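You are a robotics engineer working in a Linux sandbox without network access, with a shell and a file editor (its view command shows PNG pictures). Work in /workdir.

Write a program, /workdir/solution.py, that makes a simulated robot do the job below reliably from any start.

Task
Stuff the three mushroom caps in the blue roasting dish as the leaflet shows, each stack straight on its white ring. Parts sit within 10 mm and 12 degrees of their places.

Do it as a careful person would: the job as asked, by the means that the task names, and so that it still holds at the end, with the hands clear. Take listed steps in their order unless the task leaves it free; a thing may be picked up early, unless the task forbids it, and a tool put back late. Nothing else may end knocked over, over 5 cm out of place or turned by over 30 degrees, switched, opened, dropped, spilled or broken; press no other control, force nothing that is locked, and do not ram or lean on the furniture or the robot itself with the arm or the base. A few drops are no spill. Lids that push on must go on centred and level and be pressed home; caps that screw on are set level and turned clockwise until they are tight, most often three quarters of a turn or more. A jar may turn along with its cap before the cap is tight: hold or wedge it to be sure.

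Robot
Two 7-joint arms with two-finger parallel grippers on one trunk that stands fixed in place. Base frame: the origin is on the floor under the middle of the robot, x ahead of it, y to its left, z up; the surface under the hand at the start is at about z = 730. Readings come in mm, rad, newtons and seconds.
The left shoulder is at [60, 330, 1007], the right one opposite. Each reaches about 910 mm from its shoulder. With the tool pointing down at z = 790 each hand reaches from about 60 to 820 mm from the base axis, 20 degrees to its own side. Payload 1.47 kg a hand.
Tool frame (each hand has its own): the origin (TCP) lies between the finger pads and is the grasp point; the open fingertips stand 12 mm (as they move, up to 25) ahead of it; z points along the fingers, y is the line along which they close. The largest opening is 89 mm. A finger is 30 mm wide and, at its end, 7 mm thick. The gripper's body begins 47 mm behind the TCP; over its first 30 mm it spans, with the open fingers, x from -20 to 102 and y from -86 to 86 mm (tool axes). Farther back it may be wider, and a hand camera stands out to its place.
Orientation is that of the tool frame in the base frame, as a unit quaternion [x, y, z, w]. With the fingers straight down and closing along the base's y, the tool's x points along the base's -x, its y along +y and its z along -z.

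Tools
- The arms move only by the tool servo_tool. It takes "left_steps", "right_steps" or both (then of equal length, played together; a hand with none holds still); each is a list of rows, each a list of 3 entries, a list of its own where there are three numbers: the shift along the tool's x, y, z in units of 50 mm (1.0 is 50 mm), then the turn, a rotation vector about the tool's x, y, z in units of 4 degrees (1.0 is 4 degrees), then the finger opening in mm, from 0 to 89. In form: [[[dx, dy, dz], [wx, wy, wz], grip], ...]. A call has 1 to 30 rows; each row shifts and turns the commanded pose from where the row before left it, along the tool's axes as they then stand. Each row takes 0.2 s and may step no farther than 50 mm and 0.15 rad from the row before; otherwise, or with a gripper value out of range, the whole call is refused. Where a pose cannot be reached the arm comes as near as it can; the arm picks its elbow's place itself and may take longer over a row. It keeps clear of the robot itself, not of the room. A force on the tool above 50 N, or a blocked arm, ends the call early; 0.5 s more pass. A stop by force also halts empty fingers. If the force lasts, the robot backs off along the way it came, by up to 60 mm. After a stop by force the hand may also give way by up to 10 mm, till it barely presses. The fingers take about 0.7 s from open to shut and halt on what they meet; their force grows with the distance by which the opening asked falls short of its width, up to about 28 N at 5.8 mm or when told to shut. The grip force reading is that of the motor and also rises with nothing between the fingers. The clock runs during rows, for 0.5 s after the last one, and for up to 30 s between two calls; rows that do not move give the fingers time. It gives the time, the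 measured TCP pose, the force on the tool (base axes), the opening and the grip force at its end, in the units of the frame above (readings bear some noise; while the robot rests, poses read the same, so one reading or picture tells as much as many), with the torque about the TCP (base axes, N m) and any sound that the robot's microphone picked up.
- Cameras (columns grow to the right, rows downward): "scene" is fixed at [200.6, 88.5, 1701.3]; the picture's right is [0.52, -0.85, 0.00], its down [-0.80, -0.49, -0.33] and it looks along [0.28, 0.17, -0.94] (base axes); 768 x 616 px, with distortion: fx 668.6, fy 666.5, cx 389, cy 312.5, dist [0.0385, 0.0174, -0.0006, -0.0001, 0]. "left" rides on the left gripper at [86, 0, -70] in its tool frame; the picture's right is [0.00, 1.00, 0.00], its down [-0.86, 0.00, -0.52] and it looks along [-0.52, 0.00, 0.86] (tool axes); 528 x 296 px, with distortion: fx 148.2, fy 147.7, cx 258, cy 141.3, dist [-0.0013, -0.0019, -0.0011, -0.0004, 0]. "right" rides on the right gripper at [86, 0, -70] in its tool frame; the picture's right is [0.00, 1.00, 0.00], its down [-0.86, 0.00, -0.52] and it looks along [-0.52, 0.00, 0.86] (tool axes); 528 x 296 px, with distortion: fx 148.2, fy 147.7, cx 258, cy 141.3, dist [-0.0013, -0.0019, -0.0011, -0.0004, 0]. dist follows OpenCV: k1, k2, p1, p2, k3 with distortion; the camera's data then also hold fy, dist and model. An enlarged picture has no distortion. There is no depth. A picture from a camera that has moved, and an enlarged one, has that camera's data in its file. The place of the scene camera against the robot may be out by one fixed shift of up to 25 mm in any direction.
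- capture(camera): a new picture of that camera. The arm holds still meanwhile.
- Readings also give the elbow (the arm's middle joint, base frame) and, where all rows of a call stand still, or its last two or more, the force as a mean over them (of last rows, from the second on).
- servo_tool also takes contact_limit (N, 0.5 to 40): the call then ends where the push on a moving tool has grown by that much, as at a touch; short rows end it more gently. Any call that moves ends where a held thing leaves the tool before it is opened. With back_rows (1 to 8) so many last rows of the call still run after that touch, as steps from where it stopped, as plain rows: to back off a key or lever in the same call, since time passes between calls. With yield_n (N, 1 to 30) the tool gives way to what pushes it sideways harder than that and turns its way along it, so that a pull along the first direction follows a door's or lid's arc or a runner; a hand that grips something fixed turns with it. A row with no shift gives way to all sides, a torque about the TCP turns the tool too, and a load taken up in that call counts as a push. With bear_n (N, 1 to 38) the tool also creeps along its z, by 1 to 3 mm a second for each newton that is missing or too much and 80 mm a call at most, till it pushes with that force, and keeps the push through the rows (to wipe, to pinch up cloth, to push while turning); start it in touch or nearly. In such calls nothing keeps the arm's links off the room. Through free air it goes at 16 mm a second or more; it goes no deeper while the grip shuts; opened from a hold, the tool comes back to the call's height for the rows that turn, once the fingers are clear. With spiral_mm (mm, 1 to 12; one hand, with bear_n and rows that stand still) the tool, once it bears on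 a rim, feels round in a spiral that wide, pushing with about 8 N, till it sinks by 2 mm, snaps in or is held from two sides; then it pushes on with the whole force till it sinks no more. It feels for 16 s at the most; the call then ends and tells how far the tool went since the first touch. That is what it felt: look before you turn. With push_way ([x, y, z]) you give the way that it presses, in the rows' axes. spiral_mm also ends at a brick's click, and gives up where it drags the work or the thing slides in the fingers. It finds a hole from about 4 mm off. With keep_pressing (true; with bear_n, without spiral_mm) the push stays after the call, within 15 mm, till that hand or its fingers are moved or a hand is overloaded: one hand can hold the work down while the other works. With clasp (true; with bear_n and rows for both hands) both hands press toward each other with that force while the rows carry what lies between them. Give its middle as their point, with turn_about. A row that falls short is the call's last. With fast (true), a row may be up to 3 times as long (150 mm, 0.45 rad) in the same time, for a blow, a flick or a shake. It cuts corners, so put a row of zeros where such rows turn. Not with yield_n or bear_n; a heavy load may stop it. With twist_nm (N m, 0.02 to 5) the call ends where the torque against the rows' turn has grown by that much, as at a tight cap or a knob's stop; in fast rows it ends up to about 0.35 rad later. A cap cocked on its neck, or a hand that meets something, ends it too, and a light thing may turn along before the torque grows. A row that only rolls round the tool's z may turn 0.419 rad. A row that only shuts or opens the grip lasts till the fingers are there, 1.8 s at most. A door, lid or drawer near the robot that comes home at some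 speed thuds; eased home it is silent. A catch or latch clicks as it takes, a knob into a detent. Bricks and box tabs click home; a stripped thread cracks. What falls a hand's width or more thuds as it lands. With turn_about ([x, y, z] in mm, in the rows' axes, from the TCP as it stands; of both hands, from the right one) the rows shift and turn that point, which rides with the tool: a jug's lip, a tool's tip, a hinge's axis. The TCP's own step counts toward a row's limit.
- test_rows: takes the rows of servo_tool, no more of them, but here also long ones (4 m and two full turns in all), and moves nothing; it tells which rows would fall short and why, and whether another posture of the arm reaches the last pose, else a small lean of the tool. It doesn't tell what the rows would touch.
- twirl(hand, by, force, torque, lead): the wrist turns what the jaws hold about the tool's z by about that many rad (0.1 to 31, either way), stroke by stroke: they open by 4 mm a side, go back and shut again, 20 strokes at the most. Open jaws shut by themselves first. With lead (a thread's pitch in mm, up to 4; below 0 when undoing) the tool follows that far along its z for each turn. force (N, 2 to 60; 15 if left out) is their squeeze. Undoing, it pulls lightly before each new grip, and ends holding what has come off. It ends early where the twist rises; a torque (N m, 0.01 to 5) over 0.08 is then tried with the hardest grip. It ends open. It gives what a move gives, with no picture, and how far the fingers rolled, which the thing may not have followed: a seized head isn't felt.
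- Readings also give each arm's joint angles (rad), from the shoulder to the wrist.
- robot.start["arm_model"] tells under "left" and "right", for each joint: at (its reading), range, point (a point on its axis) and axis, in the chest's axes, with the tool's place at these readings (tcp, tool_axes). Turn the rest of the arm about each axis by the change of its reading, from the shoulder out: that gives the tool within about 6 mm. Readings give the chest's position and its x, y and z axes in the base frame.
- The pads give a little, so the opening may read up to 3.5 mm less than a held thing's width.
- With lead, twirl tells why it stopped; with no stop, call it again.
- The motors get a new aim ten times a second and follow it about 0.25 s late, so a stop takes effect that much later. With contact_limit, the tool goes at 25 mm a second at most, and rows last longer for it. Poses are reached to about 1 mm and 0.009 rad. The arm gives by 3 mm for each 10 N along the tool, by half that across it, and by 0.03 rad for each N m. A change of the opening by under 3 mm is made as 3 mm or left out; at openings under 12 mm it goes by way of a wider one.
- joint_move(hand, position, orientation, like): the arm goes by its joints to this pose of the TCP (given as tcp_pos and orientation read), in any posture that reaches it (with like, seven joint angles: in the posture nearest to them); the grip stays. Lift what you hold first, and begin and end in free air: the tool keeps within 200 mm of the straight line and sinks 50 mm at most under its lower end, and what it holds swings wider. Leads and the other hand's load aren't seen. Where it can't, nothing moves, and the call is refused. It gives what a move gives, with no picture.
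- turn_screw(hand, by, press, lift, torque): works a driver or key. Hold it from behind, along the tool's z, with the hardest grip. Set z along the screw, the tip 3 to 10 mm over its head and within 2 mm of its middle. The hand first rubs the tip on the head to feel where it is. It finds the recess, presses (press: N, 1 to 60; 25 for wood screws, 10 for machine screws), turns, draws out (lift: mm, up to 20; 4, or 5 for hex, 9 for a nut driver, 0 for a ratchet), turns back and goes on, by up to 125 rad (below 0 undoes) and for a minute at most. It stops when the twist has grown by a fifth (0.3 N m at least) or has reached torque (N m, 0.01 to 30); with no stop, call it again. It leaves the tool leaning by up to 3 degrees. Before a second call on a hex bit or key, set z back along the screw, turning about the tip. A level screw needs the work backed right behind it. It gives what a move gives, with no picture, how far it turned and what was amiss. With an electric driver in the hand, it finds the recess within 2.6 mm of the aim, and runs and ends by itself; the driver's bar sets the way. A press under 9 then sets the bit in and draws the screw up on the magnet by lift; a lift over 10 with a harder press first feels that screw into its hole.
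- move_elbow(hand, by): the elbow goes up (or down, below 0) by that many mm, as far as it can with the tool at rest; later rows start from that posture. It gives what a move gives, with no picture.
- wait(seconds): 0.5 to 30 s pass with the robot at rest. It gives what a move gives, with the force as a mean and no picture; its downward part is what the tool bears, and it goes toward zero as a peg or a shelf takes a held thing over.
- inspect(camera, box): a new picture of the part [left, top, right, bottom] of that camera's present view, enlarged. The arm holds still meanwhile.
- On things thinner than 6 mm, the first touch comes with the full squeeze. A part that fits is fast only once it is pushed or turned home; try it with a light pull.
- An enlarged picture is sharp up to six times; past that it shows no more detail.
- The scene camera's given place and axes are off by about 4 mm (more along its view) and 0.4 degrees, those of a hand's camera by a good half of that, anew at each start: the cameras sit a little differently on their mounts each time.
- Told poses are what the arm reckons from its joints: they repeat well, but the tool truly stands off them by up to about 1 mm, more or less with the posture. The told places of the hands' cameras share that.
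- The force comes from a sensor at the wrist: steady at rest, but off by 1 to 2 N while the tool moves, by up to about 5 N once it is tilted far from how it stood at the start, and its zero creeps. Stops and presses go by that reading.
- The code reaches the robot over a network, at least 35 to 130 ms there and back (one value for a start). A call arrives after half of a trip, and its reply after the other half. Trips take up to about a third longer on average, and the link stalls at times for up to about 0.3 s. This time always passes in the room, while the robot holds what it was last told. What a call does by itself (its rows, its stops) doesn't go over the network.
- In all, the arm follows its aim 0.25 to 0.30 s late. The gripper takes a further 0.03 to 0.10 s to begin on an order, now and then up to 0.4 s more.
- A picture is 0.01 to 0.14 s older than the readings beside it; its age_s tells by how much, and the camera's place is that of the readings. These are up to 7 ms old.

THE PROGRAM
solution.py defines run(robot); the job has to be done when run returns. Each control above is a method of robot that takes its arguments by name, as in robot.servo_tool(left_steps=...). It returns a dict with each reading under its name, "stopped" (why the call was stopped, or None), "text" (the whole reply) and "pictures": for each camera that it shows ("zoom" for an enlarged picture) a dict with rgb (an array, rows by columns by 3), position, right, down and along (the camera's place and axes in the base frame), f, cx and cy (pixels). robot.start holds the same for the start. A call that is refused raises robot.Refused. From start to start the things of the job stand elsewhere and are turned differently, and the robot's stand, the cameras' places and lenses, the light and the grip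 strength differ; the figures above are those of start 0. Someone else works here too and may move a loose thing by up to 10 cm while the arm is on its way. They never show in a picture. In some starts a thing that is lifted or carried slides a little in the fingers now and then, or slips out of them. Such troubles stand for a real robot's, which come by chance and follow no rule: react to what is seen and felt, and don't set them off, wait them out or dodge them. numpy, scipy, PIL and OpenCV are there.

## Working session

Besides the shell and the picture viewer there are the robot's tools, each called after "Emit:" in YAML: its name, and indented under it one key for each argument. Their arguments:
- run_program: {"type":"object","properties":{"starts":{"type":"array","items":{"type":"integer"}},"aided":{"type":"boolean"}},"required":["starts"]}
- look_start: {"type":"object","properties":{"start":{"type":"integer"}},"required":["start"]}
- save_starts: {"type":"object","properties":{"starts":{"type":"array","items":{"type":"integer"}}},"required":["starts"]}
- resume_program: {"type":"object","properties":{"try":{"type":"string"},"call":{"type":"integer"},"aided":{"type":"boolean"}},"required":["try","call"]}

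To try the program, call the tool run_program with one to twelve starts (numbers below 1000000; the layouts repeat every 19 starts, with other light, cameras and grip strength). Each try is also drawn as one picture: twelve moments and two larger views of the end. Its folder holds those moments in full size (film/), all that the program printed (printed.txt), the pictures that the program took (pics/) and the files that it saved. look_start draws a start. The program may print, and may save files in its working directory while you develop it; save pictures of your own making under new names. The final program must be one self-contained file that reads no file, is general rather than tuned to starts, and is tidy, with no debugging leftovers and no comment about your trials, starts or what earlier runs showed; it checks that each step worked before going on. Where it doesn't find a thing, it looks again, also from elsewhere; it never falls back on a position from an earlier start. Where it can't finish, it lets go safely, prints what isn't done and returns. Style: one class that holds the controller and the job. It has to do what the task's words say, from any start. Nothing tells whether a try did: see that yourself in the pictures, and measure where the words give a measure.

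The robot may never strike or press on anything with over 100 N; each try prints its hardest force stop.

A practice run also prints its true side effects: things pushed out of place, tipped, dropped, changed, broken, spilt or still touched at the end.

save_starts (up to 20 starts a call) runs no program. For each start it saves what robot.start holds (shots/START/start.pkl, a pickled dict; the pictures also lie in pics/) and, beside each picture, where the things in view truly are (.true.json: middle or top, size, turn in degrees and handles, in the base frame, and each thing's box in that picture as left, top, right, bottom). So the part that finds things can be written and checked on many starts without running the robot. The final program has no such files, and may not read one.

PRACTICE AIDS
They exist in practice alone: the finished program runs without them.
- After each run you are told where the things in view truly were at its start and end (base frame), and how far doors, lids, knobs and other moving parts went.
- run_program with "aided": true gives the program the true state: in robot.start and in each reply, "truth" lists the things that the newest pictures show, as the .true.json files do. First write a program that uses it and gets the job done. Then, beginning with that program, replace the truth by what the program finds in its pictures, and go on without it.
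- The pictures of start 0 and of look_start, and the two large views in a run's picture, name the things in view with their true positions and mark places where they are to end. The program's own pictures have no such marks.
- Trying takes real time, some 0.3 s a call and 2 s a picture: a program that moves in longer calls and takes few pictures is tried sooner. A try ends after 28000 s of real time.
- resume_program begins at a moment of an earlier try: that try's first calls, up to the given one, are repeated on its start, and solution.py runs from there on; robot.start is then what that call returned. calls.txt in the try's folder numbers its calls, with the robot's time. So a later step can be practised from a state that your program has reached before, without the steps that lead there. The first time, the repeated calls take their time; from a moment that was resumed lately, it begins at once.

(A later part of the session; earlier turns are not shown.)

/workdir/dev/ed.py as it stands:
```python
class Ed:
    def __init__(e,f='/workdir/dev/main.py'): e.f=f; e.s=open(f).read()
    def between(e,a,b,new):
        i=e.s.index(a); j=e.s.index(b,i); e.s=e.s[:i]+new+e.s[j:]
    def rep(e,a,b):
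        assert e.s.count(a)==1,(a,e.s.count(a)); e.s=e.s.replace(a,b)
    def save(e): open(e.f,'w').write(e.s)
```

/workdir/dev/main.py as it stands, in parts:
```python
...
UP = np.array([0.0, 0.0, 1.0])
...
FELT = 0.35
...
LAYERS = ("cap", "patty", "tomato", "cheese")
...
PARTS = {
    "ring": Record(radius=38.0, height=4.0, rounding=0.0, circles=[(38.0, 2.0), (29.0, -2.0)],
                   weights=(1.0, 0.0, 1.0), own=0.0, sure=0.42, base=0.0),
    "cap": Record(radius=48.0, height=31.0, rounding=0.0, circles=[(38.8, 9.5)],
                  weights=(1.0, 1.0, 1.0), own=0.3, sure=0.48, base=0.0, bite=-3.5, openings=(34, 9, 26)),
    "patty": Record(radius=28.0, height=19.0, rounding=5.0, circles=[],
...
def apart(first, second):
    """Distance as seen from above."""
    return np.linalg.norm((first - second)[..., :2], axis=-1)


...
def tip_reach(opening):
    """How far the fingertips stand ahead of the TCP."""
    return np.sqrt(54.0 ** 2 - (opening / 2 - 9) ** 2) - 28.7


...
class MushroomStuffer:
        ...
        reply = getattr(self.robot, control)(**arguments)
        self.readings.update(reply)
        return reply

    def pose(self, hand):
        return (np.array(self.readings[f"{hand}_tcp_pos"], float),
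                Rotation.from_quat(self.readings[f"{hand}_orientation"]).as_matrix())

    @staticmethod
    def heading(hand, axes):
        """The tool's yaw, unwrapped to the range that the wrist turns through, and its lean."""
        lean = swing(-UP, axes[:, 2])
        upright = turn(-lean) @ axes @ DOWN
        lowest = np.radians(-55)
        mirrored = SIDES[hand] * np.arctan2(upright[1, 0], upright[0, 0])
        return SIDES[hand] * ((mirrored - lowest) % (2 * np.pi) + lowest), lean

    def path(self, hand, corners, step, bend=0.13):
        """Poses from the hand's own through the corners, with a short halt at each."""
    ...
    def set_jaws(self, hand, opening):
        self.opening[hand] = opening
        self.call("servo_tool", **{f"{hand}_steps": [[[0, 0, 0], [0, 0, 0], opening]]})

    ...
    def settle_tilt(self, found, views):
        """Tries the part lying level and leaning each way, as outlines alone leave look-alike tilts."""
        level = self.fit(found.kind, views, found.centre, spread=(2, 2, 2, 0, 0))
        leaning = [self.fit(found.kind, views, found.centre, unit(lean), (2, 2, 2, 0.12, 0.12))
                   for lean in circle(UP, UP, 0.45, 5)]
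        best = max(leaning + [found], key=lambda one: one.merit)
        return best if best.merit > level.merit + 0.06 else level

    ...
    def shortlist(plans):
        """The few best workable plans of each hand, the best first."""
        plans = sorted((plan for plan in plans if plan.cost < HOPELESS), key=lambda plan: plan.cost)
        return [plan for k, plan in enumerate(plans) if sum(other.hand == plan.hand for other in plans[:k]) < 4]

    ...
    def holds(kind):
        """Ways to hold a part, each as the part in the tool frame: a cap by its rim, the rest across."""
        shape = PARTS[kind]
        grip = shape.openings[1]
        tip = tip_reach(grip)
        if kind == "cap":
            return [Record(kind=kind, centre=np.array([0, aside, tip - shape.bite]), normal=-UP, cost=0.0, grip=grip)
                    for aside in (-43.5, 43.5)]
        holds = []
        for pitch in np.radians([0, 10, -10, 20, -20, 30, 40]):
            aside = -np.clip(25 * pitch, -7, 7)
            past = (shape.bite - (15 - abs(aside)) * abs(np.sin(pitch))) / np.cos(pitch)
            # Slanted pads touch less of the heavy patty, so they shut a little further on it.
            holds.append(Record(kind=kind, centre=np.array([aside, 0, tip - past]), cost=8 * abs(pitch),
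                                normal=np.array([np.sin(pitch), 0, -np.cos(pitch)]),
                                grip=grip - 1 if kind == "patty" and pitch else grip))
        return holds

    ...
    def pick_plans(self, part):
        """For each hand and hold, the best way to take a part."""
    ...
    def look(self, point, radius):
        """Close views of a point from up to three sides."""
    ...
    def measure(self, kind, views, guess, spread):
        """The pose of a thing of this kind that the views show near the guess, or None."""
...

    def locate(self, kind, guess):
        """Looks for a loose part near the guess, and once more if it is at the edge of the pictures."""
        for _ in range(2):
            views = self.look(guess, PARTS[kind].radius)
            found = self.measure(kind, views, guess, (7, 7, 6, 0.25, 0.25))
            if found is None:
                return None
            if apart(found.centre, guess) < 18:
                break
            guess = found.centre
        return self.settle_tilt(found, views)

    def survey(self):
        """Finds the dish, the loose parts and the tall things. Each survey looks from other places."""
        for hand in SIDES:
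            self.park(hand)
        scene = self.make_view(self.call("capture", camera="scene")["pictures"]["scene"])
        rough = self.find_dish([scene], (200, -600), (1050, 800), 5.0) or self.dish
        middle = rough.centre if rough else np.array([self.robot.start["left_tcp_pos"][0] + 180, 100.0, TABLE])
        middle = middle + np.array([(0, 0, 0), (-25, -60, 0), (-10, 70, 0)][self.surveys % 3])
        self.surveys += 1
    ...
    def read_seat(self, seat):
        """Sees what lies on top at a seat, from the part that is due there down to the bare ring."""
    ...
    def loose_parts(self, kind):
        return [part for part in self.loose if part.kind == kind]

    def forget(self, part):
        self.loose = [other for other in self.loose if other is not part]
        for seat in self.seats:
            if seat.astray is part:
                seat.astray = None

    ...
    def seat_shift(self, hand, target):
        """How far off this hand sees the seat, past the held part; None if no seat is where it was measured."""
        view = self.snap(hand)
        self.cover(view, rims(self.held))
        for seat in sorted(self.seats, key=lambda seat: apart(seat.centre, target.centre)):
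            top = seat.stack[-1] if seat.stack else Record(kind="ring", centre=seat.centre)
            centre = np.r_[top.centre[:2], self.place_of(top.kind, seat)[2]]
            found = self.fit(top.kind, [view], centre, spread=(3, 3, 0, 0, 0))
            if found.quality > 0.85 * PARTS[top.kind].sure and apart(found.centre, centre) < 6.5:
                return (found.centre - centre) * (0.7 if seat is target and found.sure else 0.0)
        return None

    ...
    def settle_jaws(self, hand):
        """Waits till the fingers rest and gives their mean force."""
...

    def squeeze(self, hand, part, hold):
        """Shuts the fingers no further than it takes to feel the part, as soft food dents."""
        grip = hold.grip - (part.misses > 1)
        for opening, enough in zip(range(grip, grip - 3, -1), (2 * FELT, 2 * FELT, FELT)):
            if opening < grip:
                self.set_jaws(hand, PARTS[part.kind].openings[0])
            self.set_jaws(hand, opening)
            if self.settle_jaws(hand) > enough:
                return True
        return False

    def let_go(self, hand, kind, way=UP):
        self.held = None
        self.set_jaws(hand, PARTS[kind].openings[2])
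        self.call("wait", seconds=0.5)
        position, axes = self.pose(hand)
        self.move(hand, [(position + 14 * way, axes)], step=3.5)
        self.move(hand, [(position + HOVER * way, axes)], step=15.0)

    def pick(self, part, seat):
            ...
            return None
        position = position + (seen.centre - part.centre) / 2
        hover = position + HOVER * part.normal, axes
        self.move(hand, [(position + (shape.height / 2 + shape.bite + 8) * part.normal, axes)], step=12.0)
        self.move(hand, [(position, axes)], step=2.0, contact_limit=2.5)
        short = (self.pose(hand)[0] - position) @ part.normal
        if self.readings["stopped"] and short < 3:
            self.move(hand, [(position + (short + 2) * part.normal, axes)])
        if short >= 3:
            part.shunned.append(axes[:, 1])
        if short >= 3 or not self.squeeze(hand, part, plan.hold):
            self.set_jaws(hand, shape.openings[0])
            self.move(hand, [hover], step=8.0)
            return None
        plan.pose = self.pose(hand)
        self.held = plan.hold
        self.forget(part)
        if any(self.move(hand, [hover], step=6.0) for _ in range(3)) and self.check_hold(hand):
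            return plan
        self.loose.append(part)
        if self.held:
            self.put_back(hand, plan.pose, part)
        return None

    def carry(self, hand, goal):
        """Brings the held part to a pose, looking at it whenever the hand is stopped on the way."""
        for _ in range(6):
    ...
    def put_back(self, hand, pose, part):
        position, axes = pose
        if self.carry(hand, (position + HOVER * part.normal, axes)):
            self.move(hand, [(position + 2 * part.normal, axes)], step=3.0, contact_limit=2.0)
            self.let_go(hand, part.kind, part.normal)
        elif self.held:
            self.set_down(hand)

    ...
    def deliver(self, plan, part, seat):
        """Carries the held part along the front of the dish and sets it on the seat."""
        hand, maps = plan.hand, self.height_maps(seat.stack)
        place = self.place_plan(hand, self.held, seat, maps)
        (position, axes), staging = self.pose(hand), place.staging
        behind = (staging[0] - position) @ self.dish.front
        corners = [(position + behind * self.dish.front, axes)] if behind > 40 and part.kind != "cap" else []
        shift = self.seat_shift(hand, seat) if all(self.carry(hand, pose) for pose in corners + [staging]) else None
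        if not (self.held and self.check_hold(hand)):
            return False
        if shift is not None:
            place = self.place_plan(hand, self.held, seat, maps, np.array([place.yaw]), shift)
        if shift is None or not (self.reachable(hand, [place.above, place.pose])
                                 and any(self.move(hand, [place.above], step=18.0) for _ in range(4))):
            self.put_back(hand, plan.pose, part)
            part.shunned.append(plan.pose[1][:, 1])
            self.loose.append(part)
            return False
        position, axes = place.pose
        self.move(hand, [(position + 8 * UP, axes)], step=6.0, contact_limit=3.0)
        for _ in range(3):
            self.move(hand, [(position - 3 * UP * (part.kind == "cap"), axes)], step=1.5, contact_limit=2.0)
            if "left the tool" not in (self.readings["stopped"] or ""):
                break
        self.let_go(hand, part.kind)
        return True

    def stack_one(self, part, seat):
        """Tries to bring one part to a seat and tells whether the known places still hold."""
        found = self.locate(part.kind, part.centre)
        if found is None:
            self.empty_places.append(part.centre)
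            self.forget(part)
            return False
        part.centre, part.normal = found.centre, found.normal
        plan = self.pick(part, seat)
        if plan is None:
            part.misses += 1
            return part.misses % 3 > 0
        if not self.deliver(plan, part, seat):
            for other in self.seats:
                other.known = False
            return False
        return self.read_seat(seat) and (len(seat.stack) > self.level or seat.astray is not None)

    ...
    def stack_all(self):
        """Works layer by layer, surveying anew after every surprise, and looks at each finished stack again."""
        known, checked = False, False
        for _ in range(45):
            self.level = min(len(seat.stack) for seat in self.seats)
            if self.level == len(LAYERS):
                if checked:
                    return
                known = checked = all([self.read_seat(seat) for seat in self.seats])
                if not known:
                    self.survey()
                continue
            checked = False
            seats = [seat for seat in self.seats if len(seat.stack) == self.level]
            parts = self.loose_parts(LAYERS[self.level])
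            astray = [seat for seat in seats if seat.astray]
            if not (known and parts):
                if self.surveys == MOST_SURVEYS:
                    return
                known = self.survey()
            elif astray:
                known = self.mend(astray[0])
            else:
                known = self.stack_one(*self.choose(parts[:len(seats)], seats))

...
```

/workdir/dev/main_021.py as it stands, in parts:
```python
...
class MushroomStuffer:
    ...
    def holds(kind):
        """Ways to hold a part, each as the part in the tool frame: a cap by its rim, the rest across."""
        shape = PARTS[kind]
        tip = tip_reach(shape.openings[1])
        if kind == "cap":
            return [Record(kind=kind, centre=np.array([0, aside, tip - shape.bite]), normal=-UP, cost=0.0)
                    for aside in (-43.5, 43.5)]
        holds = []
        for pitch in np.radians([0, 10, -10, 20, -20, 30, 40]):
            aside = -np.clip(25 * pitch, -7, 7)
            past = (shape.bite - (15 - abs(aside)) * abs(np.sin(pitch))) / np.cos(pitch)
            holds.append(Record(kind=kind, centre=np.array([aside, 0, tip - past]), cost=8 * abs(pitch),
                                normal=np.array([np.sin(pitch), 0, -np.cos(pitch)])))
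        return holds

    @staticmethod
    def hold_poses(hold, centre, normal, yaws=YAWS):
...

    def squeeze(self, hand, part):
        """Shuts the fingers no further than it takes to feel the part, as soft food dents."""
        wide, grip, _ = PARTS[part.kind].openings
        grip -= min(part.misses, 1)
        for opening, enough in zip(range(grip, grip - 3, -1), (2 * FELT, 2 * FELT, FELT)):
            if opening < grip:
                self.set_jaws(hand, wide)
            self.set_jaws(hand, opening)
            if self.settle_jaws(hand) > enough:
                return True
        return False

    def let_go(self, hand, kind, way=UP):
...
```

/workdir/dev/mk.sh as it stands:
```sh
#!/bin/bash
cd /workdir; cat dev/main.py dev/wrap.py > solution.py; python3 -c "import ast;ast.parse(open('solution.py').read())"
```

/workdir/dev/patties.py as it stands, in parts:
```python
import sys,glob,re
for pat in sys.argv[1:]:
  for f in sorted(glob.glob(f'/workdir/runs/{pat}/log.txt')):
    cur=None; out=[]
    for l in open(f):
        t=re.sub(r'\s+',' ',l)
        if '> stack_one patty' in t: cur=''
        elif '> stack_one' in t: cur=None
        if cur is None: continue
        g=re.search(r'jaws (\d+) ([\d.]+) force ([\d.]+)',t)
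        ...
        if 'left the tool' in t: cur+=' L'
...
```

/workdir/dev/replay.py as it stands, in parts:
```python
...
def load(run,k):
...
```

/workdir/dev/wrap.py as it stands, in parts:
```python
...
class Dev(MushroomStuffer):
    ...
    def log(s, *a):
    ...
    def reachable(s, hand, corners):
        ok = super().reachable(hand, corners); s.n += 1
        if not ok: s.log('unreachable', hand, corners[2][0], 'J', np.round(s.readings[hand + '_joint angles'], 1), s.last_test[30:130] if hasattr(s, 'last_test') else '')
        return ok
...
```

View /tmp/o.png

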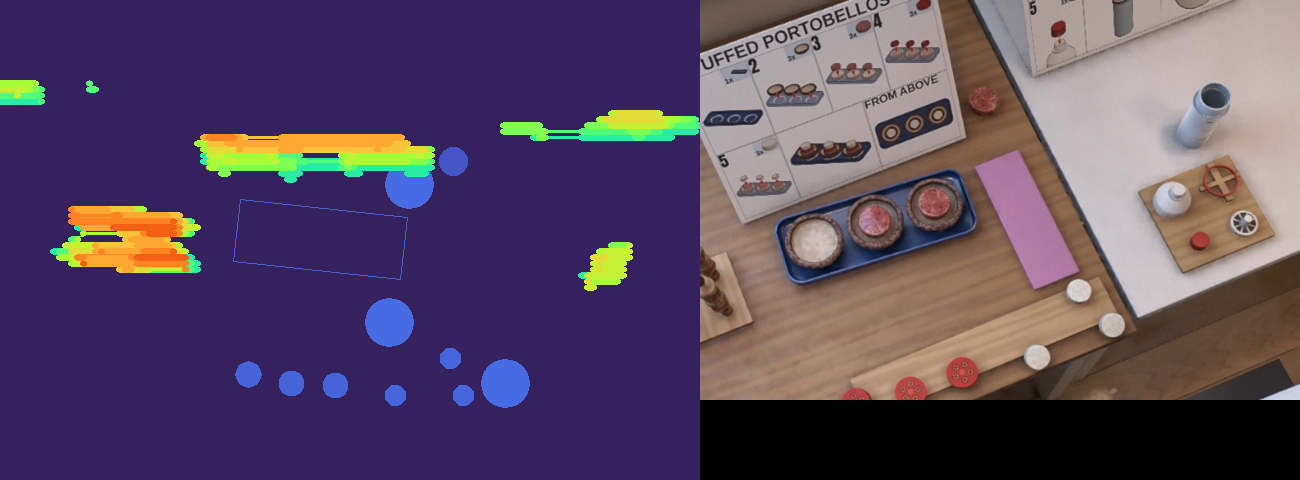

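```bash
cd /workdir; python3 dev/patties.py '020_*' '021_*' '022_*' '024_*'; cat > /tmp/ss.py <<'E'
import glob,re,numpy as np
rows=[]
for f in sorted(glob.glob('/workdir/runs/02[01]_*/log.txt')):
    cur=[]
    for l in open(f):
        t=re.sub(r'\s+',' ',l)
        m=re.search(r'fit seat_shift (\w+) 1 q ([\d.]+) .*from guess \[(.*?)\]',t)
        if m: cur.append((m[1],float(m[2]),round(float(np.linalg.norm(np.array(m[3].split(),float))),1)))
        elif cur: rows.append((f.split('/')[3],cur)); cur=[]
for k in ('ring','cap','patty','tomato'):
    q=np.array([c[0][1:] for f,c in rows if c[0][0]==k]); print(k,len(q),np.percentile(q[:,0],[0,5,25,50,100]),np.percentile(q[:,1],[50,90,100]))
for f,c in rows:
    if len(c)>1: print(f,c)
E
python3 /tmp/ss.py
```

```text
020_start116  55:1.4| MISS|| 55:1.2| 55:0.4 54:0.9 L p-0.3
020_start117  55:1.1 55:0.1 MISS| 55:1.4| 55:1.6 p0.2| 54:2.2
020_start118  55:1.2 p0.2| 55:1.0 p0.2| 55:1.2 p0.3
020_start120  55:1.4| 55:1.0 p0.2| 55:0.9 p0.5
020_start121  55:1.1| 55:1.2 p0.2| 55:0.8 p0.2
020_start122  55:1.7 p0.2| L 55:1.6 p0.3| 55:1.1 p0.2
020_start125  55:1.1| 55:0.9 p0.2| 55:0.8 55:0.1 MISS| 54:2.1 p0.5
020_start127  55:1.7| 55:0.9 p0.2| MISS| MISS| MISS| 54:1.7 p0.6
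020_start128  55:1.2 p0.2| 55:1.1 p0.3 L 55:0.1 LOST| 55:1.1| 55:0.9 p0.5
020_start131  55:1.2| 55:1.3| 55:1.2
021_start123  55:1.1 p0.3| 55:1.2 p0.5| 55:1.6 p0.2
021_start126  55:1.2| 55:1.0 p0.2| 55:0.9
021_start129  55:1.4| 55:0.9| 55:0.8 55:0.1 MISS| 54:1.8 p0.3
021_start130  55:2.1| 55:1.2| 55:1.6
021_start132  55:1.1 p0.2| 55:1.2 p0.2| 55:0.9 p0.3
021_start133  55:1.4| 55:1.0| 55:1.1
021_start134  55:1.1 p0.2| 55:1.5| 55:1.1 p0.2
021_start138  55:1.2| 55:1.3| 55:1.4
021_start143  55:0.8 L| 55:1.4 p0.2| 55:0.6 L 54:0.5 L 53:0.8 53:0.1 MISS| 54:0.4 L 53:0.8 p0.5
021_start144  55:0.8 p0.2| 55:1.1 55:0.1 MISS| 54:1.7 p0.2| 55:0.3 54:0.7 53:1.4 53:0.0 MISS| 54:1.7 p0.5
021_start146  55:1.2| MISS|| 55:1.2 p0.2| 55:0.6 54:1.0 p0.6 54:0.1 LOST| 55:1.3
021_start147  55:1.6 p0.2| 55:0.7 55:0.1 MISS| 54:2.5 p0.3| 55:1.1 p0.5
022_start152  55:1.3| 55:1.1| 55:0.1 54:0.2 53:0.4 53:0.1 MISS| 55:1.0 LOST| 54:1.9 p0.2
022_start154  55:0.7| 55:1.1| 55:1.4 L 55:0.1 LOST| 55:1.1
022_start157 
022_start160 
022_start163 
022_start165 
022_start167  55:1.6 LOST| 55:1.5 L| 54:2.0 p0.2| 54:2.2 p0.2 L 54:0.0 LOST| MISS|| 55:1.2
022_start169 
024_start133  55:1.2| 55:1.0| 55:1.3
024_start152  55:1.6| L 55:0.4 54:1.1| 55:1.2 LOST| 55:1.6
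024_start201  55:1.8| 54:2.5 p0.2| 54:1.5 p0.5
024_start202  55:0.8| 55:1.2| 55:1.6
024_start203  55:1.7| 55:1.5| 54:0.4 53:0.1 52:0.5 52:0.1 MISS| 54:0.0 53:0.6 52:0.3 L 52:0.0 MISS| 53:0.4 52:0.8 L 52:0.1 MISS| MISS| MISS| MISS
024_start204  55:1.5| 54:2.1 p0.3| 54:1.0 54:0.1 MISS| 54:1.3 p0.6
024_start205  55:1.1| 55:1.9| 54:2.2 p0.3
024_start206  55:1.3| 55:1.3| 55:1.2
ring 66 [0.46 0.47 0.52 0.58 0.7 ] [1.15 2.2  3.5 ]
cap 67 [0.53  0.6   0.675 0.75  0.84 ] [1.1 2.2 3.4]
patty 67 [0.47  0.573 0.605 0.65  0.76 ] [1.9 2.5 4.6]
tomato 66 [0.66   0.6625 0.73   0.835  0.98  ] [1.4 2.7 3.5]
```

```bash
cd /workdir; cat > /tmp/v.py <<'E'
import pickle,cv2,numpy as np,sys
sys.path.insert(0,'/workdir/dev')
F=pickle.load(open('/workdir/runs/024_start203/fits.pkl','rb'))
ims=[]
for f in F:
    if f['n'] in (560,564,585,599,603,639,643,705,790,796) and f['kind']=='patty':
        im=cv2.imdecode(f['views'][0]['jpg'],1)[:,:,::-1]
        im=cv2.resize(im,(400,225)).copy(); cv2.putText(im,f"{f['n']} {f['who']}",(5,20),0,.6,(0,255,255),2); ims.append(im)
ims=ims[:12]+[np.zeros_like(ims[0])]*(12-len(ims))
cv2.imwrite('/tmp/o.png',np.vstack([np.hstack(ims[i:i+3]) for i in range(0,12,3)]))
E
python3 /tmp/v.py
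```

```text
(no output)
```

View /tmp/o.png

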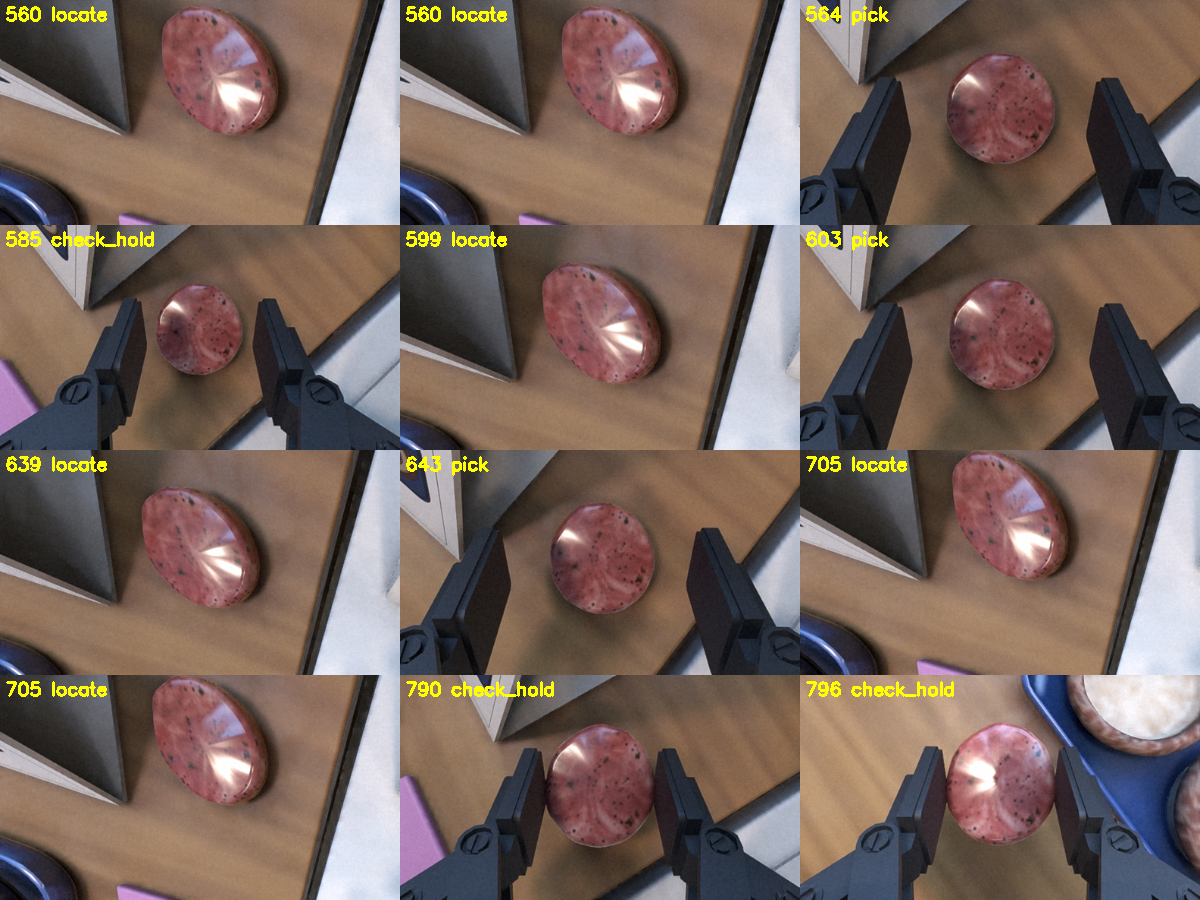

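```bash
cd /workdir; cp dev/main.py dev/main_024.py; cat > /tmp/e.py <<'E'
import sys; sys.path.insert(0,'/workdir/dev')
from ed import Ed
e=Ed()
e.between('''        grip = shape.openings[1]
        tip = tip_reach(grip)''','''    @staticmethod
    def hold_poses''','''        tip = tip_reach(shape.openings[1])
        if kind == "cap":
            return [Record(kind=kind, centre=np.array([0, aside, tip - shape.bite]), normal=-UP, cost=0.0)
                    for aside in (-43.5, 43.5)]
        holds = []
        for pitch in np.radians([0, 10, -10, 20, -20, 30, 40]):
            aside = -np.clip(25 * pitch, -8.5, 8.5)
            room = shape.height / 2 - 2.6 - (15 - abs(aside)) * abs(np.sin(pitch))
            holds.append(Record(kind=kind, centre=np.array([aside, 0, tip - min(shape.bite, room / np.cos(pitch))]),
                                normal=np.array([np.sin(pitch), 0, -np.cos(pitch)]), cost=8 * abs(pitch)))
        return holds

''')
e.between('''    def squeeze(self''','''    def let_go''','''    def squeeze(self, hand, part):
        """Shuts the fingers no further than it takes to feel the part, as soft food dents."""
        wide, grip, _ = PARTS[part.kind].openings
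        for opening in range(grip - (part.misses > 0), grip - 3, -1):
            if self.opening[hand] < wide:
                self.set_jaws(hand, wide)
            self.set_jaws(hand, opening)
            if self.settle_jaws(hand) > (2 * FELT if opening == grip else FELT):
                return True
        return False

''')
e.rep('''        if short >= 3:
            part.shunned.append(axes[:, 1])
        if short >= 3 or not self.squeeze(hand, part, plan.hold):
''','''        part.shunned.append(axes[:, 1])
        if short >= 3 or not self.squeeze(hand, part):
''')
e.rep('''            part.shunned.append(plan.pose[1][:, 1])
''','')
e.rep('''            if found.quality > 0.85 * PARTS[top.kind].sure and apart(found.centre, centre) < 6.5:
''','''            enough = PARTS[top.kind].sure + (-0.06 if seat is target else 0.08)
            if found.quality > enough and apart(found.centre, centre) < 6.5:
''')
e.between('''    def locate(self''','''    def survey(self''','''    def locate(self, part):
        """Measures a loose part, once more if it is at the edge of the pictures. One that is gone is forgotten."""
        for _ in range(2):
            guess = part.centre
            views = self.look(guess, PARTS[part.kind].radius)
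            found = self.measure(part.kind, views, guess, (7, 7, 6, 0.25, 0.25))
            if found is None:
                self.empty_places.append(guess)
                self.forget(part)
                return False
            found = self.settle_tilt(found, views)
            part.centre, part.normal = found.centre, found.normal
            if apart(found.centre, guess) < 18:
                break
        return True

''')
e.rep('''        found = self.locate(part.kind, part.centre)
        if found is None:
            self.empty_places.append(part.centre)
            self.forget(part)
            return False
        part.centre, part.normal = found.centre, found.normal
''','''        if not self.locate(part):
            return False
''')
e.rep('''        self.forget(part)
        return self.read_seat(seat) and known
''','''        self.forget(part)
        seat.known = known
        return known and self.read_seat(seat)
''')
e.rep('''            parts = self.loose_parts(LAYERS[self.level])
''','''            for part in self.loose_parts(LAYERS[self.level]):
                if known and not self.shortlist(self.pick_plans(part)):
                    self.locate(part)
            parts = self.loose_parts(LAYERS[self.level])
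''')
e.save()
e=Ed('/workdir/dev/wrap.py')
e.rep("corners[2][0], 'J'","corners[-1][0], 'J'")
e.save()
E
python3 /tmp/e.py; grep -n "shunned" dev/main.py
```

```text
101:        self.seats = [Record(centre=None, stack=[], known=False, astray=None, shunned=[], mends=0) for _ in range(3)]
409:                                    score=score[i, j] - doubt, shunned=[], misses=0))
611:            for line in part.shunned:
765:                seat.astray = Record(**vars(found), shunned=seat.shunned, misses=0)
791:                        part.shunned, part.misses = other.shunned, other.misses
888:        part.shunned.append(axes[:, 1])
```

```bash
cd /workdir; cat > /tmp/e.py <<'E'
import sys; sys.path.insert(0,'/workdir/dev')
from ed import Ed
e=Ed()
e.rep('''        part.shunned.append(axes[:, 1])
        if short >= 3 or not''','''        if short >= 3 or part.misses:
            part.shunned.append(axes[:, 1])
        if short >= 3 or not''')
e.rep('''            self.put_back(hand, plan.pose, part)
            self.loose.append(part)
            return False
''','''            self.put_back(hand, plan.pose, part)
            part.shunned.append(plan.pose[1][:, 1])
            self.loose.append(part)
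            return False
''')
e.save()
E
python3 /tmp/e.py; bash dev/mk.sh; python3 - <<'E'
import sys; sys.path.insert(0,'/workdir/dev')
import main as m, numpy as np
for k in ('patty','tomato','cheese'):
    tip=m.tip_reach(m.PARTS[k].openings[1])
    print(k,[(round(h.centre[0],1),round(tip-h.centre[2],1)) for h in m.MushroomStuffer.holds(k)])
E
```

```text
patty [(np.float64(-0.0), np.float64(4.0)), (np.float64(-4.4), np.float64(4.0)), (np.float64(4.4), np.float64(4.0)), (np.float64(-8.5), np.float64(4.0)), (np.float64(8.5), np.float64(4.0)), (np.float64(-8.5), np.float64(4.0)), (np.float64(-8.5), np.float64(3.6))]
tomato [(np.float64(-0.0), np.float64(4.0)), (np.float64(-4.4), np.float64(2.2)), (np.float64(4.4), np.float64(2.2)), (np.float64(-8.5), np.float64(1.9)), (np.float64(8.5), np.float64(1.9)), (np.float64(-8.5), np.float64(0.9)), (np.float64(-8.5), np.float64(-0.2))]
cheese [(np.float64(-0.0), np.float64(5.0)), (np.float64(-4.4), np.float64(3.6)), (np.float64(4.4), np.float64(3.6)), (np.float64(-8.5), np.float64(3.4)), (np.float64(8.5), np.float64(3.4)), (np.float64(-8.5), np.float64(2.5)), (np.float64(-8.5), np.float64(1.6))]
```

Emit:
run_program:
  starts: [203,222,241,146,204,223,143,144]
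  aided: true

```text
start 203: the program ran to its end; ended at 1212 s after 1013 calls; force stops 0; side effects: none; picture: runs/025_start203/film.png
truly, at the start (base frame, mm): roasting dish middle [634.0, 51.0, 741.0], turned -95.0 degrees; mushroom cap middle [477.0, 194.0, 745.0], turned 83.0 degrees; lamb patty middle [467.0, -193.0, 747.0], turned 90.0 degrees; tomato slice middle [361.0, 195.0, 745.0], turned 58.0 degrees; goat cheese round middle [318.0, -104.0, 744.0], turned 74.0 degrees; mushroom cap middle [470.0, 33.0, 745.0], turned 140.0 degrees; lamb patty middle [607.0, -186.0, 747.0], turned 63.0 degrees; tomato slice middle [344.0, 108.0, 746.0], turned -166.0 degrees; goat cheese round middle [391.0, -214.0, 748.0], turned 20.0 degrees; mushroom cap middle [470.0, -89.0, 745.0], turned -170.0 degrees; lamb patty middle [786.0, -218.0, 739.0], turned -76.0 degrees; tomato slice middle [341.0, 19.0, 746.0], turned 103.0 degrees; goat cheese round middle [319.0, -240.0, 744.0], turned -148.0 degrees; lamb skewer middle [594.0, 337.0, 829.0], turned 90.0 degrees; patty board middle [550.0, -193.0, 734.0], turned -90.0 degrees; lamb skewer middle [658.0, 338.0, 829.0], turned 137.0 degrees
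truly, at the end (base frame, mm): roasting dish middle [634.0, 51.0, 741.0], turned -95.0 degrees; mushroom cap middle [633.0, 49.0, 750.0], turned 143.0 degrees; lamb patty middle [644.0, 159.0, 758.0], turned -129.0 degrees; tomato slice middle [645.0, 159.0, 774.0], turned 120.0 degrees; goat cheese round middle [641.0, 156.0, 788.0], turned -127.0 degrees; mushroom cap middle [644.0, 158.0, 750.0], turned -131.0 degrees; lamb patty middle [632.0, 49.0, 758.0], turned 3.0 degrees; tomato slice middle [634.0, 50.0, 774.0], turned -166.0 degrees; goat cheese round middle [624.0, -55.0, 788.0], turned 0.0 degrees; mushroom cap middle [625.0, -54.0, 750.0], turned 152.0 degrees; lamb patty middle [626.0, -55.0, 758.0], turned -135.0 degrees; tomato slice middle [625.0, -53.0, 774.0], turned -17.0 degrees; goat cheese round middle [634.0, 52.0, 788.0], turned -11.0 degrees; mixing wheel middle [392.0, -525.0, 754.0], turned 90.0 degrees; spout cap middle [392.0, -440.0, 748.0], turned 90.0 degrees; drying board middle [437.0, -480.0, 739.0], turned -90.0 degrees

start 222: the program ran to its end; ended at 862 s after 819 calls; force stops 0; side effects: none; picture: runs/025_start222/film.png
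truly, at the start (base frame, mm): roasting dish middle [634.0, 51.0, 741.0], turned -95.0 degrees; mushroom cap middle [477.0, 194.0, 745.0], turned 83.0 degrees; lamb patty middle [467.0, -193.0, 747.0], turned 90.0 degrees; tomato slice middle [361.0, 195.0, 745.0], turned 58.0 degrees; goat cheese round middle [318.0, -104.0, 744.0], turned 74.0 degrees; mushroom cap middle [470.0, 33.0, 745.0], turned 140.0 degrees; lamb patty middle [607.0, -186.0, 747.0], turned 63.0 degrees; tomato slice middle [344.0, 108.0, 746.0], turned -166.0 degrees; goat cheese round middle [391.0, -214.0, 748.0], turned 20.0 degrees; mushroom cap middle [470.0, -89.0, 745.0], turned -170.0 degrees; lamb patty middle [786.0, -218.0, 739.0], turned -76.0 degrees; tomato slice middle [341.0, 19.0, 746.0], turned 103.0 degrees; goat cheese round middle [319.0, -240.0, 744.0], turned -148.0 degrees; lamb skewer middle [594.0, 337.0, 829.0], turned 90.0 degrees; lamb skewer middle [589.0, 401.0, 829.0], turned -176.0 degrees; lamb skewer middle [658.0, 338.0, 829.0], turned 137.0 degrees
truly, at the end (base frame, mm): roasting dish middle [634.0, 51.0, 741.0], turned -95.0 degrees; mushroom cap middle [635.0, 53.0, 750.0], turned 144.0 degrees; lamb patty middle [635.0, 53.0, 758.0], turned 50.0 degrees; tomato slice middle [645.0, 158.0, 775.0], turned 121.0 degrees; goat cheese round middle [644.0, 157.0, 789.0], turned -107.0 degrees; mushroom cap middle [644.0, 162.0, 751.0], turned -179.0 degrees; lamb patty middle [625.0, -56.0, 758.0], turned 63.0 degrees; tomato slice middle [635.0, 52.0, 774.0], turned -146.0 degrees; goat cheese round middle [624.0, -56.0, 788.0], turned 0.0 degrees; mushroom cap middle [625.0, -55.0, 750.0], turned 60.0 degrees; lamb patty middle [646.0, 157.0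, 759.0], turned -35.0 degrees; tomato slice middle [625.0, -56.0, 774.0], turned -18.0 degrees; goat cheese round middle [636.0, 53.0, 788.0], turned -21.0 degrees; mixing wheel middle [392.0, -525.0, 754.0], turned 90.0 degrees; spout cap middle [392.0, -440.0, 748.0], turned 90.0 degrees; drying board middle [437.0, -480.0, 739.0], turned -90.0 degrees

start 241: the program ran to its end; ended at 977 s after 849 calls; force stops 0; side effects: none; picture: runs/025_start241/film.png
truly, at the start (base frame, mm): roasting dish middle [634.0, 51.0, 741.0], turned -95.0 degrees; mushroom cap middle [477.0, 194.0, 745.0], turned 83.0 degrees; lamb patty middle [467.0, -193.0, 747.0], turned 90.0 degrees; tomato slice middle [361.0, 195.0, 745.0], turned 58.0 degrees; goat cheese round middle [318.0, -104.0, 744.0], turned 74.0 degrees; mushroom cap middle [470.0, 33.0, 745.0], turned 140.0 degrees; lamb patty middle [607.0, -186.0, 747.0], turned 63.0 degrees; tomato slice middle [344.0, 108.0, 746.0], turned -166.0 degrees; goat cheese round middle [391.0, -214.0, 748.0], turned 20.0 degrees; mushroom cap middle [470.0, -89.0, 745.0], turned -170.0 degrees; lamb patty middle [786.0, -218.0, 739.0], turned -76.0 degrees; tomato slice middle [341.0, 19.0, 746.0], turned 103.0 degrees; goat cheese round middle [319.0, -240.0, 744.0], turned -148.0 degrees; lamb skewer middle [594.0, 337.0, 829.0], turned 90.0 degrees; lamb skewer middle [589.0, 401.0, 829.0], turned -176.0 degrees; patty board middle [550.0, -193.0, 734.0], turned -90.0 degrees
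truly, at the end (base frame, mm): roasting dish middle [634.0, 51.0, 741.0], turned -95.0 degrees; mushroom cap middle [635.0, 51.0, 750.0], turned 143.0 degrees; lamb patty middle [635.0, 52.0, 758.0], turned 80.0 degrees; tomato slice middle [640.0, 156.0, 774.0], turned 65.0 degrees; goat cheese round middle [642.0, 158.0, 788.0], turned -147.0 degrees; mushroom cap middle [642.0, 155.0, 750.0], turned 130.0 degrees; lamb patty middle [623.0, -52.0, 758.0], turned -6.0 degrees; tomato slice middle [636.0, 53.0, 774.0], turned -146.0 degrees; goat cheese round middle [623.0, -54.0, 788.0], turned -11.0 degrees; mushroom cap middle [624.0, -53.0, 750.0], turned 151.0 degrees; lamb patty middle [642.0, 154.0, 758.0], turned -86.0 degrees; tomato slice middle [624.0, -52.0, 774.0], turned -18.0 degrees; goat cheese round middle [634.0, 54.0, 788.0], turned -1.0 degrees; mixing wheel middle [392.0, -525.0, 754.0], turned 90.0 degrees; spout cap middle [392.0, -440.0, 748.0], turned 90.0 degrees; drying board middle [437.0, -480.0, 739.0], turned -90.0 degrees

start 146: the program ran to its end; ended at 856 s after 785 calls; force stops 0; side effects: none; picture: runs/025_start146/film.png
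truly, at the start (base frame, mm): roasting dish middle [634.0, 51.0, 741.0], turned -95.0 degrees; mushroom cap middle [477.0, 194.0, 745.0], turned 83.0 degrees; lamb patty middle [467.0, -193.0, 747.0], turned 90.0 degrees; tomato slice middle [361.0, 195.0, 745.0], turned 58.0 degrees; goat cheese round middle [318.0, -104.0, 744.0], turned 74.0 degrees; mushroom cap middle [470.0, 33.0, 745.0], turned 140.0 degrees; lamb patty middle [607.0, -186.0, 747.0], turned 63.0 degrees; tomato slice middle [344.0, 108.0, 746.0], turned -166.0 degrees; goat cheese round middle [391.0, -214.0, 748.0], turned 20.0 degrees; mushroom cap middle [470.0, -89.0, 745.0], turned -170.0 degrees; lamb patty middle [786.0, -218.0, 739.0], turned -76.0 degrees; tomato slice middle [341.0, 19.0, 746.0], turned 103.0 degrees; goat cheese round middle [319.0, -240.0, 744.0], turned -148.0 degrees; lamb skewer middle [594.0, 337.0, 829.0], turned 90.0 degrees; lamb skewer middle [658.0, 338.0, 829.0], turned 137.0 degrees; lamb skewer middle [589.0, 401.0, 829.0], turned -176.0 degrees
truly, at the end (base frame, mm): roasting dish middle [634.0, 51.0, 741.0], turned -95.0 degrees; mushroom cap middle [635.0, 50.0, 750.0], turned 33.0 degrees; lamb patty middle [626.0, -55.0, 758.0], turned 30.0 degrees; tomato slice middle [644.0, 154.0, 774.0], turned -170.0 degrees; goat cheese round middle [642.0, 155.0, 788.0], turned 72.0 degrees; mushroom cap middle [644.0, 155.0, 750.0], turned 126.0 degrees; lamb patty middle [634.0, 49.0, 758.0], turned 63.0 degrees; tomato slice middle [634.0, 48.0, 774.0], turned -106.0 degrees; goat cheese round middle [624.0, -55.0, 788.0], turned -1.0 degrees; mushroom cap middle [627.0, -55.0, 750.0], turned 152.0 degrees; lamb patty middle [644.0, 154.0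, 758.0], turned -76.0 degrees; tomato slice middle [627.0, -55.0, 774.0], turned 42.0 degrees; goat cheese round middle [634.0, 49.0, 788.0], turned -141.0 degrees; mixing wheel middle [392.0, -525.0, 754.0], turned 90.0 degrees; spout cap middle [392.0, -440.0, 748.0], turned 90.0 degrees; drying board middle [437.0, -480.0, 739.0], turned -90.0 degrees

start 204: the program ran to its end; ended at 1010 s after 952 calls; force stops 0; side effects: none; picture: runs/025_start204/film.png
truly, at the start (base frame, mm): roasting dish middle [694.0, 62.0, 741.0], turned -91.0 degrees; mushroom cap middle [507.0, 271.0, 745.0], turned 76.0 degrees; lamb patty middle [503.0, -253.0, 747.0], turned 93.0 degrees; tomato slice middle [386.0, 257.0, 736.0], turned -65.0 degrees; goat cheese round middle [417.0, -95.0, 748.0], turned 90.0 degrees; mushroom cap middle [543.0, 51.0, 745.0], turned 146.0 degrees; lamb patty middle [609.0, -207.0, 747.0], turned 160.0 degrees; tomato slice middle [417.0, 67.0, 746.0], turned 115.0 degrees; goat cheese round middle [417.0, -161.0, 748.0], turned 90.0 degrees; mushroom cap middle [519.0, -97.0, 745.0], turned -176.0 degrees; lamb patty middle [790.0, -184.0, 739.0], turned 126.0 degrees; tomato slice middle [417.0, -16.0, 746.0], turned 140.0 degrees; goat cheese round middle [417.0, -227.0, 748.0], turned 90.0 degrees; lamb skewer middle [644.0, 337.0, 829.0], turned 90.0 degrees; shaker lid middle [527.0, -432.0, 766.0], turned 90.0 degrees; patty board middle [609.0, -207.0, 734.0], turned -90.0 degrees
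truly, at the end (base frame, mm): roasting dish middle [694.0, 62.0, 741.0], turned -91.0 degrees; mushroom cap middle [699.0, 169.0, 750.0], turned 25.0 degrees; lamb patty middle [698.0, 61.0, 758.0], turned 13.0 degrees; tomato slice middle [698.0, 169.0, 774.0], turned -45.0 degrees; goat cheese round middle [696.0, 169.0, 788.0], turned 180.0 degrees; mushroom cap middle [697.0, 63.0, 750.0], turned 137.0 degrees; lamb patty middle [693.0, -43.0, 758.0], turned 139.0 degrees; tomato slice middle [697.0, 61.0, 774.0], turned 155.0 degrees; goat cheese round middle [696.0, 61.0, 788.0], turned 20.0 degrees; mushroom cap middle [694.0, -42.0, 750.0], turned 62.0 degrees; lamb patty middle [701.0, 169.0, 758.0], turned 117.0 degrees; tomato slice middle [692.0, -43.0, 774.0], turned 30.0 degrees; goat cheese round middle [691.0, -42.0, 788.0], turned 46.0 degrees; mixing wheel middle [442.0, -525.0, 754.0], turned 90.0 degrees; spout cap middle [442.0, -440.0, 748.0], turned 90.0 degrees; drying board middle [487.0, -480.0, 739.0], turned -90.0 degrees

start 223: the program ran to its end; ended at 950 s after 839 calls; force stops 0; side effects: none; picture: runs/025_start223/film.png
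truly, at the start (base frame, mm): roasting dish middle [694.0, 62.0, 741.0], turned -91.0 degrees; mushroom cap middle [507.0, 271.0, 745.0], turned 76.0 degrees; lamb patty middle [503.0, -253.0, 747.0], turned 93.0 degrees; tomato slice middle [386.0, 257.0, 736.0], turned -65.0 degrees; goat cheese round middle [417.0, -95.0, 748.0], turned 90.0 degrees; mushroom cap middle [543.0, 51.0, 745.0], turned 146.0 degrees; lamb patty middle [609.0, -207.0, 747.0], turned 160.0 degrees; tomato slice middle [417.0, 67.0, 746.0], turned 115.0 degrees; goat cheese round middle [417.0, -161.0, 748.0], turned 90.0 degrees; mushroom cap middle [519.0, -97.0, 745.0], turned -176.0 degrees; lamb patty middle [790.0, -184.0, 739.0], turned 126.0 degrees; tomato slice middle [417.0, -16.0, 746.0], turned 140.0 degrees; goat cheese round middle [417.0, -227.0, 748.0], turned 90.0 degrees; lamb skewer middle [644.0, 337.0, 829.0], turned 90.0 degrees; lamb skewer middle [639.0, 401.0, 829.0], turned -176.0 degrees; lamb skewer middle [708.0, 338.0, 829.0], turned 137.0 degrees
truly, at the end (base frame, mm): roasting dish middle [694.0, 62.0, 741.0], turned -91.0 degrees; mushroom cap middle [697.0, 167.0, 750.0], turned 25.0 degrees; lamb patty middle [694.0, -46.0, 758.0], turned 3.0 degrees; tomato slice middle [698.0, 169.0, 774.0], turned -95.0 degrees; goat cheese round middle [698.0, 170.0, 788.0], turned 137.0 degrees; mushroom cap middle [697.0, 62.0, 750.0], turned -131.0 degrees; lamb patty middle [696.0, 63.0, 758.0], turned 150.0 degrees; tomato slice middle [694.0, 61.0, 774.0], turned 96.0 degrees; goat cheese round middle [695.0, 63.0, 788.0], turned 40.0 degrees; mushroom cap middle [694.0, -45.0, 750.0], turned 32.0 degrees; lamb patty middle [697.0, 168.0, 758.0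], turned 137.0 degrees; tomato slice middle [692.0, -45.0, 774.0], turned 50.0 degrees; goat cheese round middle [690.0, -44.0, 788.0], turned 41.0 degrees; mixing wheel middle [442.0, -525.0, 754.0], turned 90.0 degrees; spout cap middle [442.0, -440.0, 748.0], turned 90.0 degrees; drying board middle [487.0, -480.0, 739.0], turned -90.0 degrees

start 143: the program ran to its end; ended at 865 s after 817 calls; force stops 0; side effects: none; picture: runs/025_start143/film.png
truly, at the start (base frame, mm): roasting dish middle [664.0, 72.0, 741.0], turned -91.0 degrees; mushroom cap middle [533.0, 185.0, 745.0], turned 91.0 degrees; lamb patty middle [530.0, -242.0, 746.0], turned -152.0 degrees; tomato slice middle [415.0, 132.0, 746.0], turned 158.0 degrees; goat cheese round middle [407.0, -98.0, 748.0], turned 88.0 degrees; mushroom cap middle [527.0, 40.0, 745.0], turned 178.0 degrees; lamb patty middle [634.0, -231.0, 747.0], turned -131.0 degrees; tomato slice middle [389.0, 236.0, 736.0], turned -32.0 degrees; goat cheese round middle [405.0, -164.0, 748.0], turned 88.0 degrees; mushroom cap middle [520.0, -89.0, 745.0], turned -170.0 degrees; lamb patty middle [832.0, -154.0, 739.0], turned 33.0 degrees; tomato slice middle [379.0, 8.0, 746.0], turned 3.0 degrees; goat cheese round middle [403.0, -230.0, 748.0], turned 88.0 degrees; shaker lid middle [527.0, -432.0, 766.0], turned 90.0 degrees; spout cap middle [442.0, -440.0, 748.0], turned 90.0 degrees; lamb skewer middle [644.0, 337.0, 829.0], turned 90.0 degrees
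truly, at the end (base frame, mm): roasting dish middle [664.0, 72.0, 741.0], turned -91.0 degrees; mushroom cap middle [666.0, 180.0, 750.0], turned -171.0 degrees; lamb patty middle [665.0, -33.0, 758.0], turned 118.0 degrees; tomato slice middle [666.0, 71.0, 774.0], turned 135.0 degrees; goat cheese round middle [668.0, 178.0, 788.0], turned 177.0 degrees; mushroom cap middle [665.0, 72.0, 751.0], turned 74.0 degrees; lamb patty middle [664.0, 71.0, 758.0], turned -133.0 degrees; tomato slice middle [665.0, 179.0, 774.0], turned -12.0 degrees; goat cheese round middle [665.0, 71.0, 788.0], turned 48.0 degrees; mushroom cap middle [664.0, -34.0, 751.0], turned 144.0 degrees; lamb patty middle [666.0, 180.0, 758.0], turned 56.0 degrees; tomato slice middle [662.0, -33.0, 774.0], turned -87.0 degrees; goat cheese round middle [662.0, -33.0, 788.0], turned 38.0 degrees; mixing wheel middle [442.0, -525.0, 754.0], turned 90.0 degrees; spout cap middle [442.0, -440.0, 748.0], turned 90.0 degrees; drying board middle [487.0, -480.0, 739.0], turned -90.0 degrees

start 144: the program ran to its end; ended at 890 s after 771 calls; force stops 0; side effects: none; picture: runs/025_start144/film.png
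truly, at the start (base frame, mm): roasting dish middle [686.0, 57.0, 741.0], turned -87.0 degrees; mushroom cap middle [541.0, 177.0, 745.0], turned 84.0 degrees; lamb patty middle [687.0, -217.0, 747.0], turned -180.0 degrees; tomato slice middle [477.0, 297.0, 736.0], turned 105.0 degrees; goat cheese round middle [381.0, -94.0, 748.0], turned 30.0 degrees; mushroom cap middle [524.0, 35.0, 745.0], turned 136.0 degrees; lamb patty middle [600.0, -193.0, 747.0], turned 160.0 degrees; tomato slice middle [388.0, 80.0, 746.0], turned 14.0 degrees; goat cheese round middle [495.0, -215.0, 746.0], turned 129.0 degrees; mushroom cap middle [520.0, -89.0, 745.0], turned -170.0 degrees; lamb patty middle [826.0, -171.0, 739.0], turned -49.0 degrees; tomato slice middle [417.0, -16.0, 746.0], turned 140.0 degrees; goat cheese round middle [433.0, -266.0, 746.0], turned -7.0 degrees; topping board middle [417.0, -35.0, 735.0], turned -90.0 degrees; lamb skewer middle [644.0, 337.0, 829.0], turned 90.0 degrees; lamb skewer middle [639.0, 401.0, 829.0], turned -176.0 degrees
truly, at the end (base frame, mm): roasting dish middle [686.0, 57.0, 741.0], turned -87.0 degrees; mushroom cap middle [683.0, 162.0, 750.0], turned 114.0 degrees; lamb patty middle [694.0, -49.0, 758.0], turned -160.0 degrees; tomato slice middle [682.0, 161.0, 774.0], turned 134.0 degrees; goat cheese round middle [679.0, 161.0, 788.0], turned 120.0 degrees; mushroom cap middle [687.0, 55.0, 750.0], turned 86.0 degrees; lamb patty middle [687.0, 56.0, 758.0], turned 170.0 degrees; tomato slice middle [687.0, 57.0, 774.0], turned 53.0 degrees; goat cheese round middle [692.0, -50.0, 788.0], turned 109.0 degrees; mushroom cap middle [695.0, -49.0, 750.0], turned 49.0 degrees; lamb patty middle [683.0, 161.0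, 758.0], turned -22.0 degrees; tomato slice middle [693.0, -49.0, 774.0], turned 50.0 degrees; goat cheese round middle [686.0, 55.0, 788.0], turned -79.0 degrees; mixing wheel middle [442.0, -525.0, 754.0], turned 90.0 degrees; spout cap middle [442.0, -440.0, 748.0], turned 90.0 degrees; drying board middle [487.0, -480.0, 739.0], turned -90.0 degrees
```

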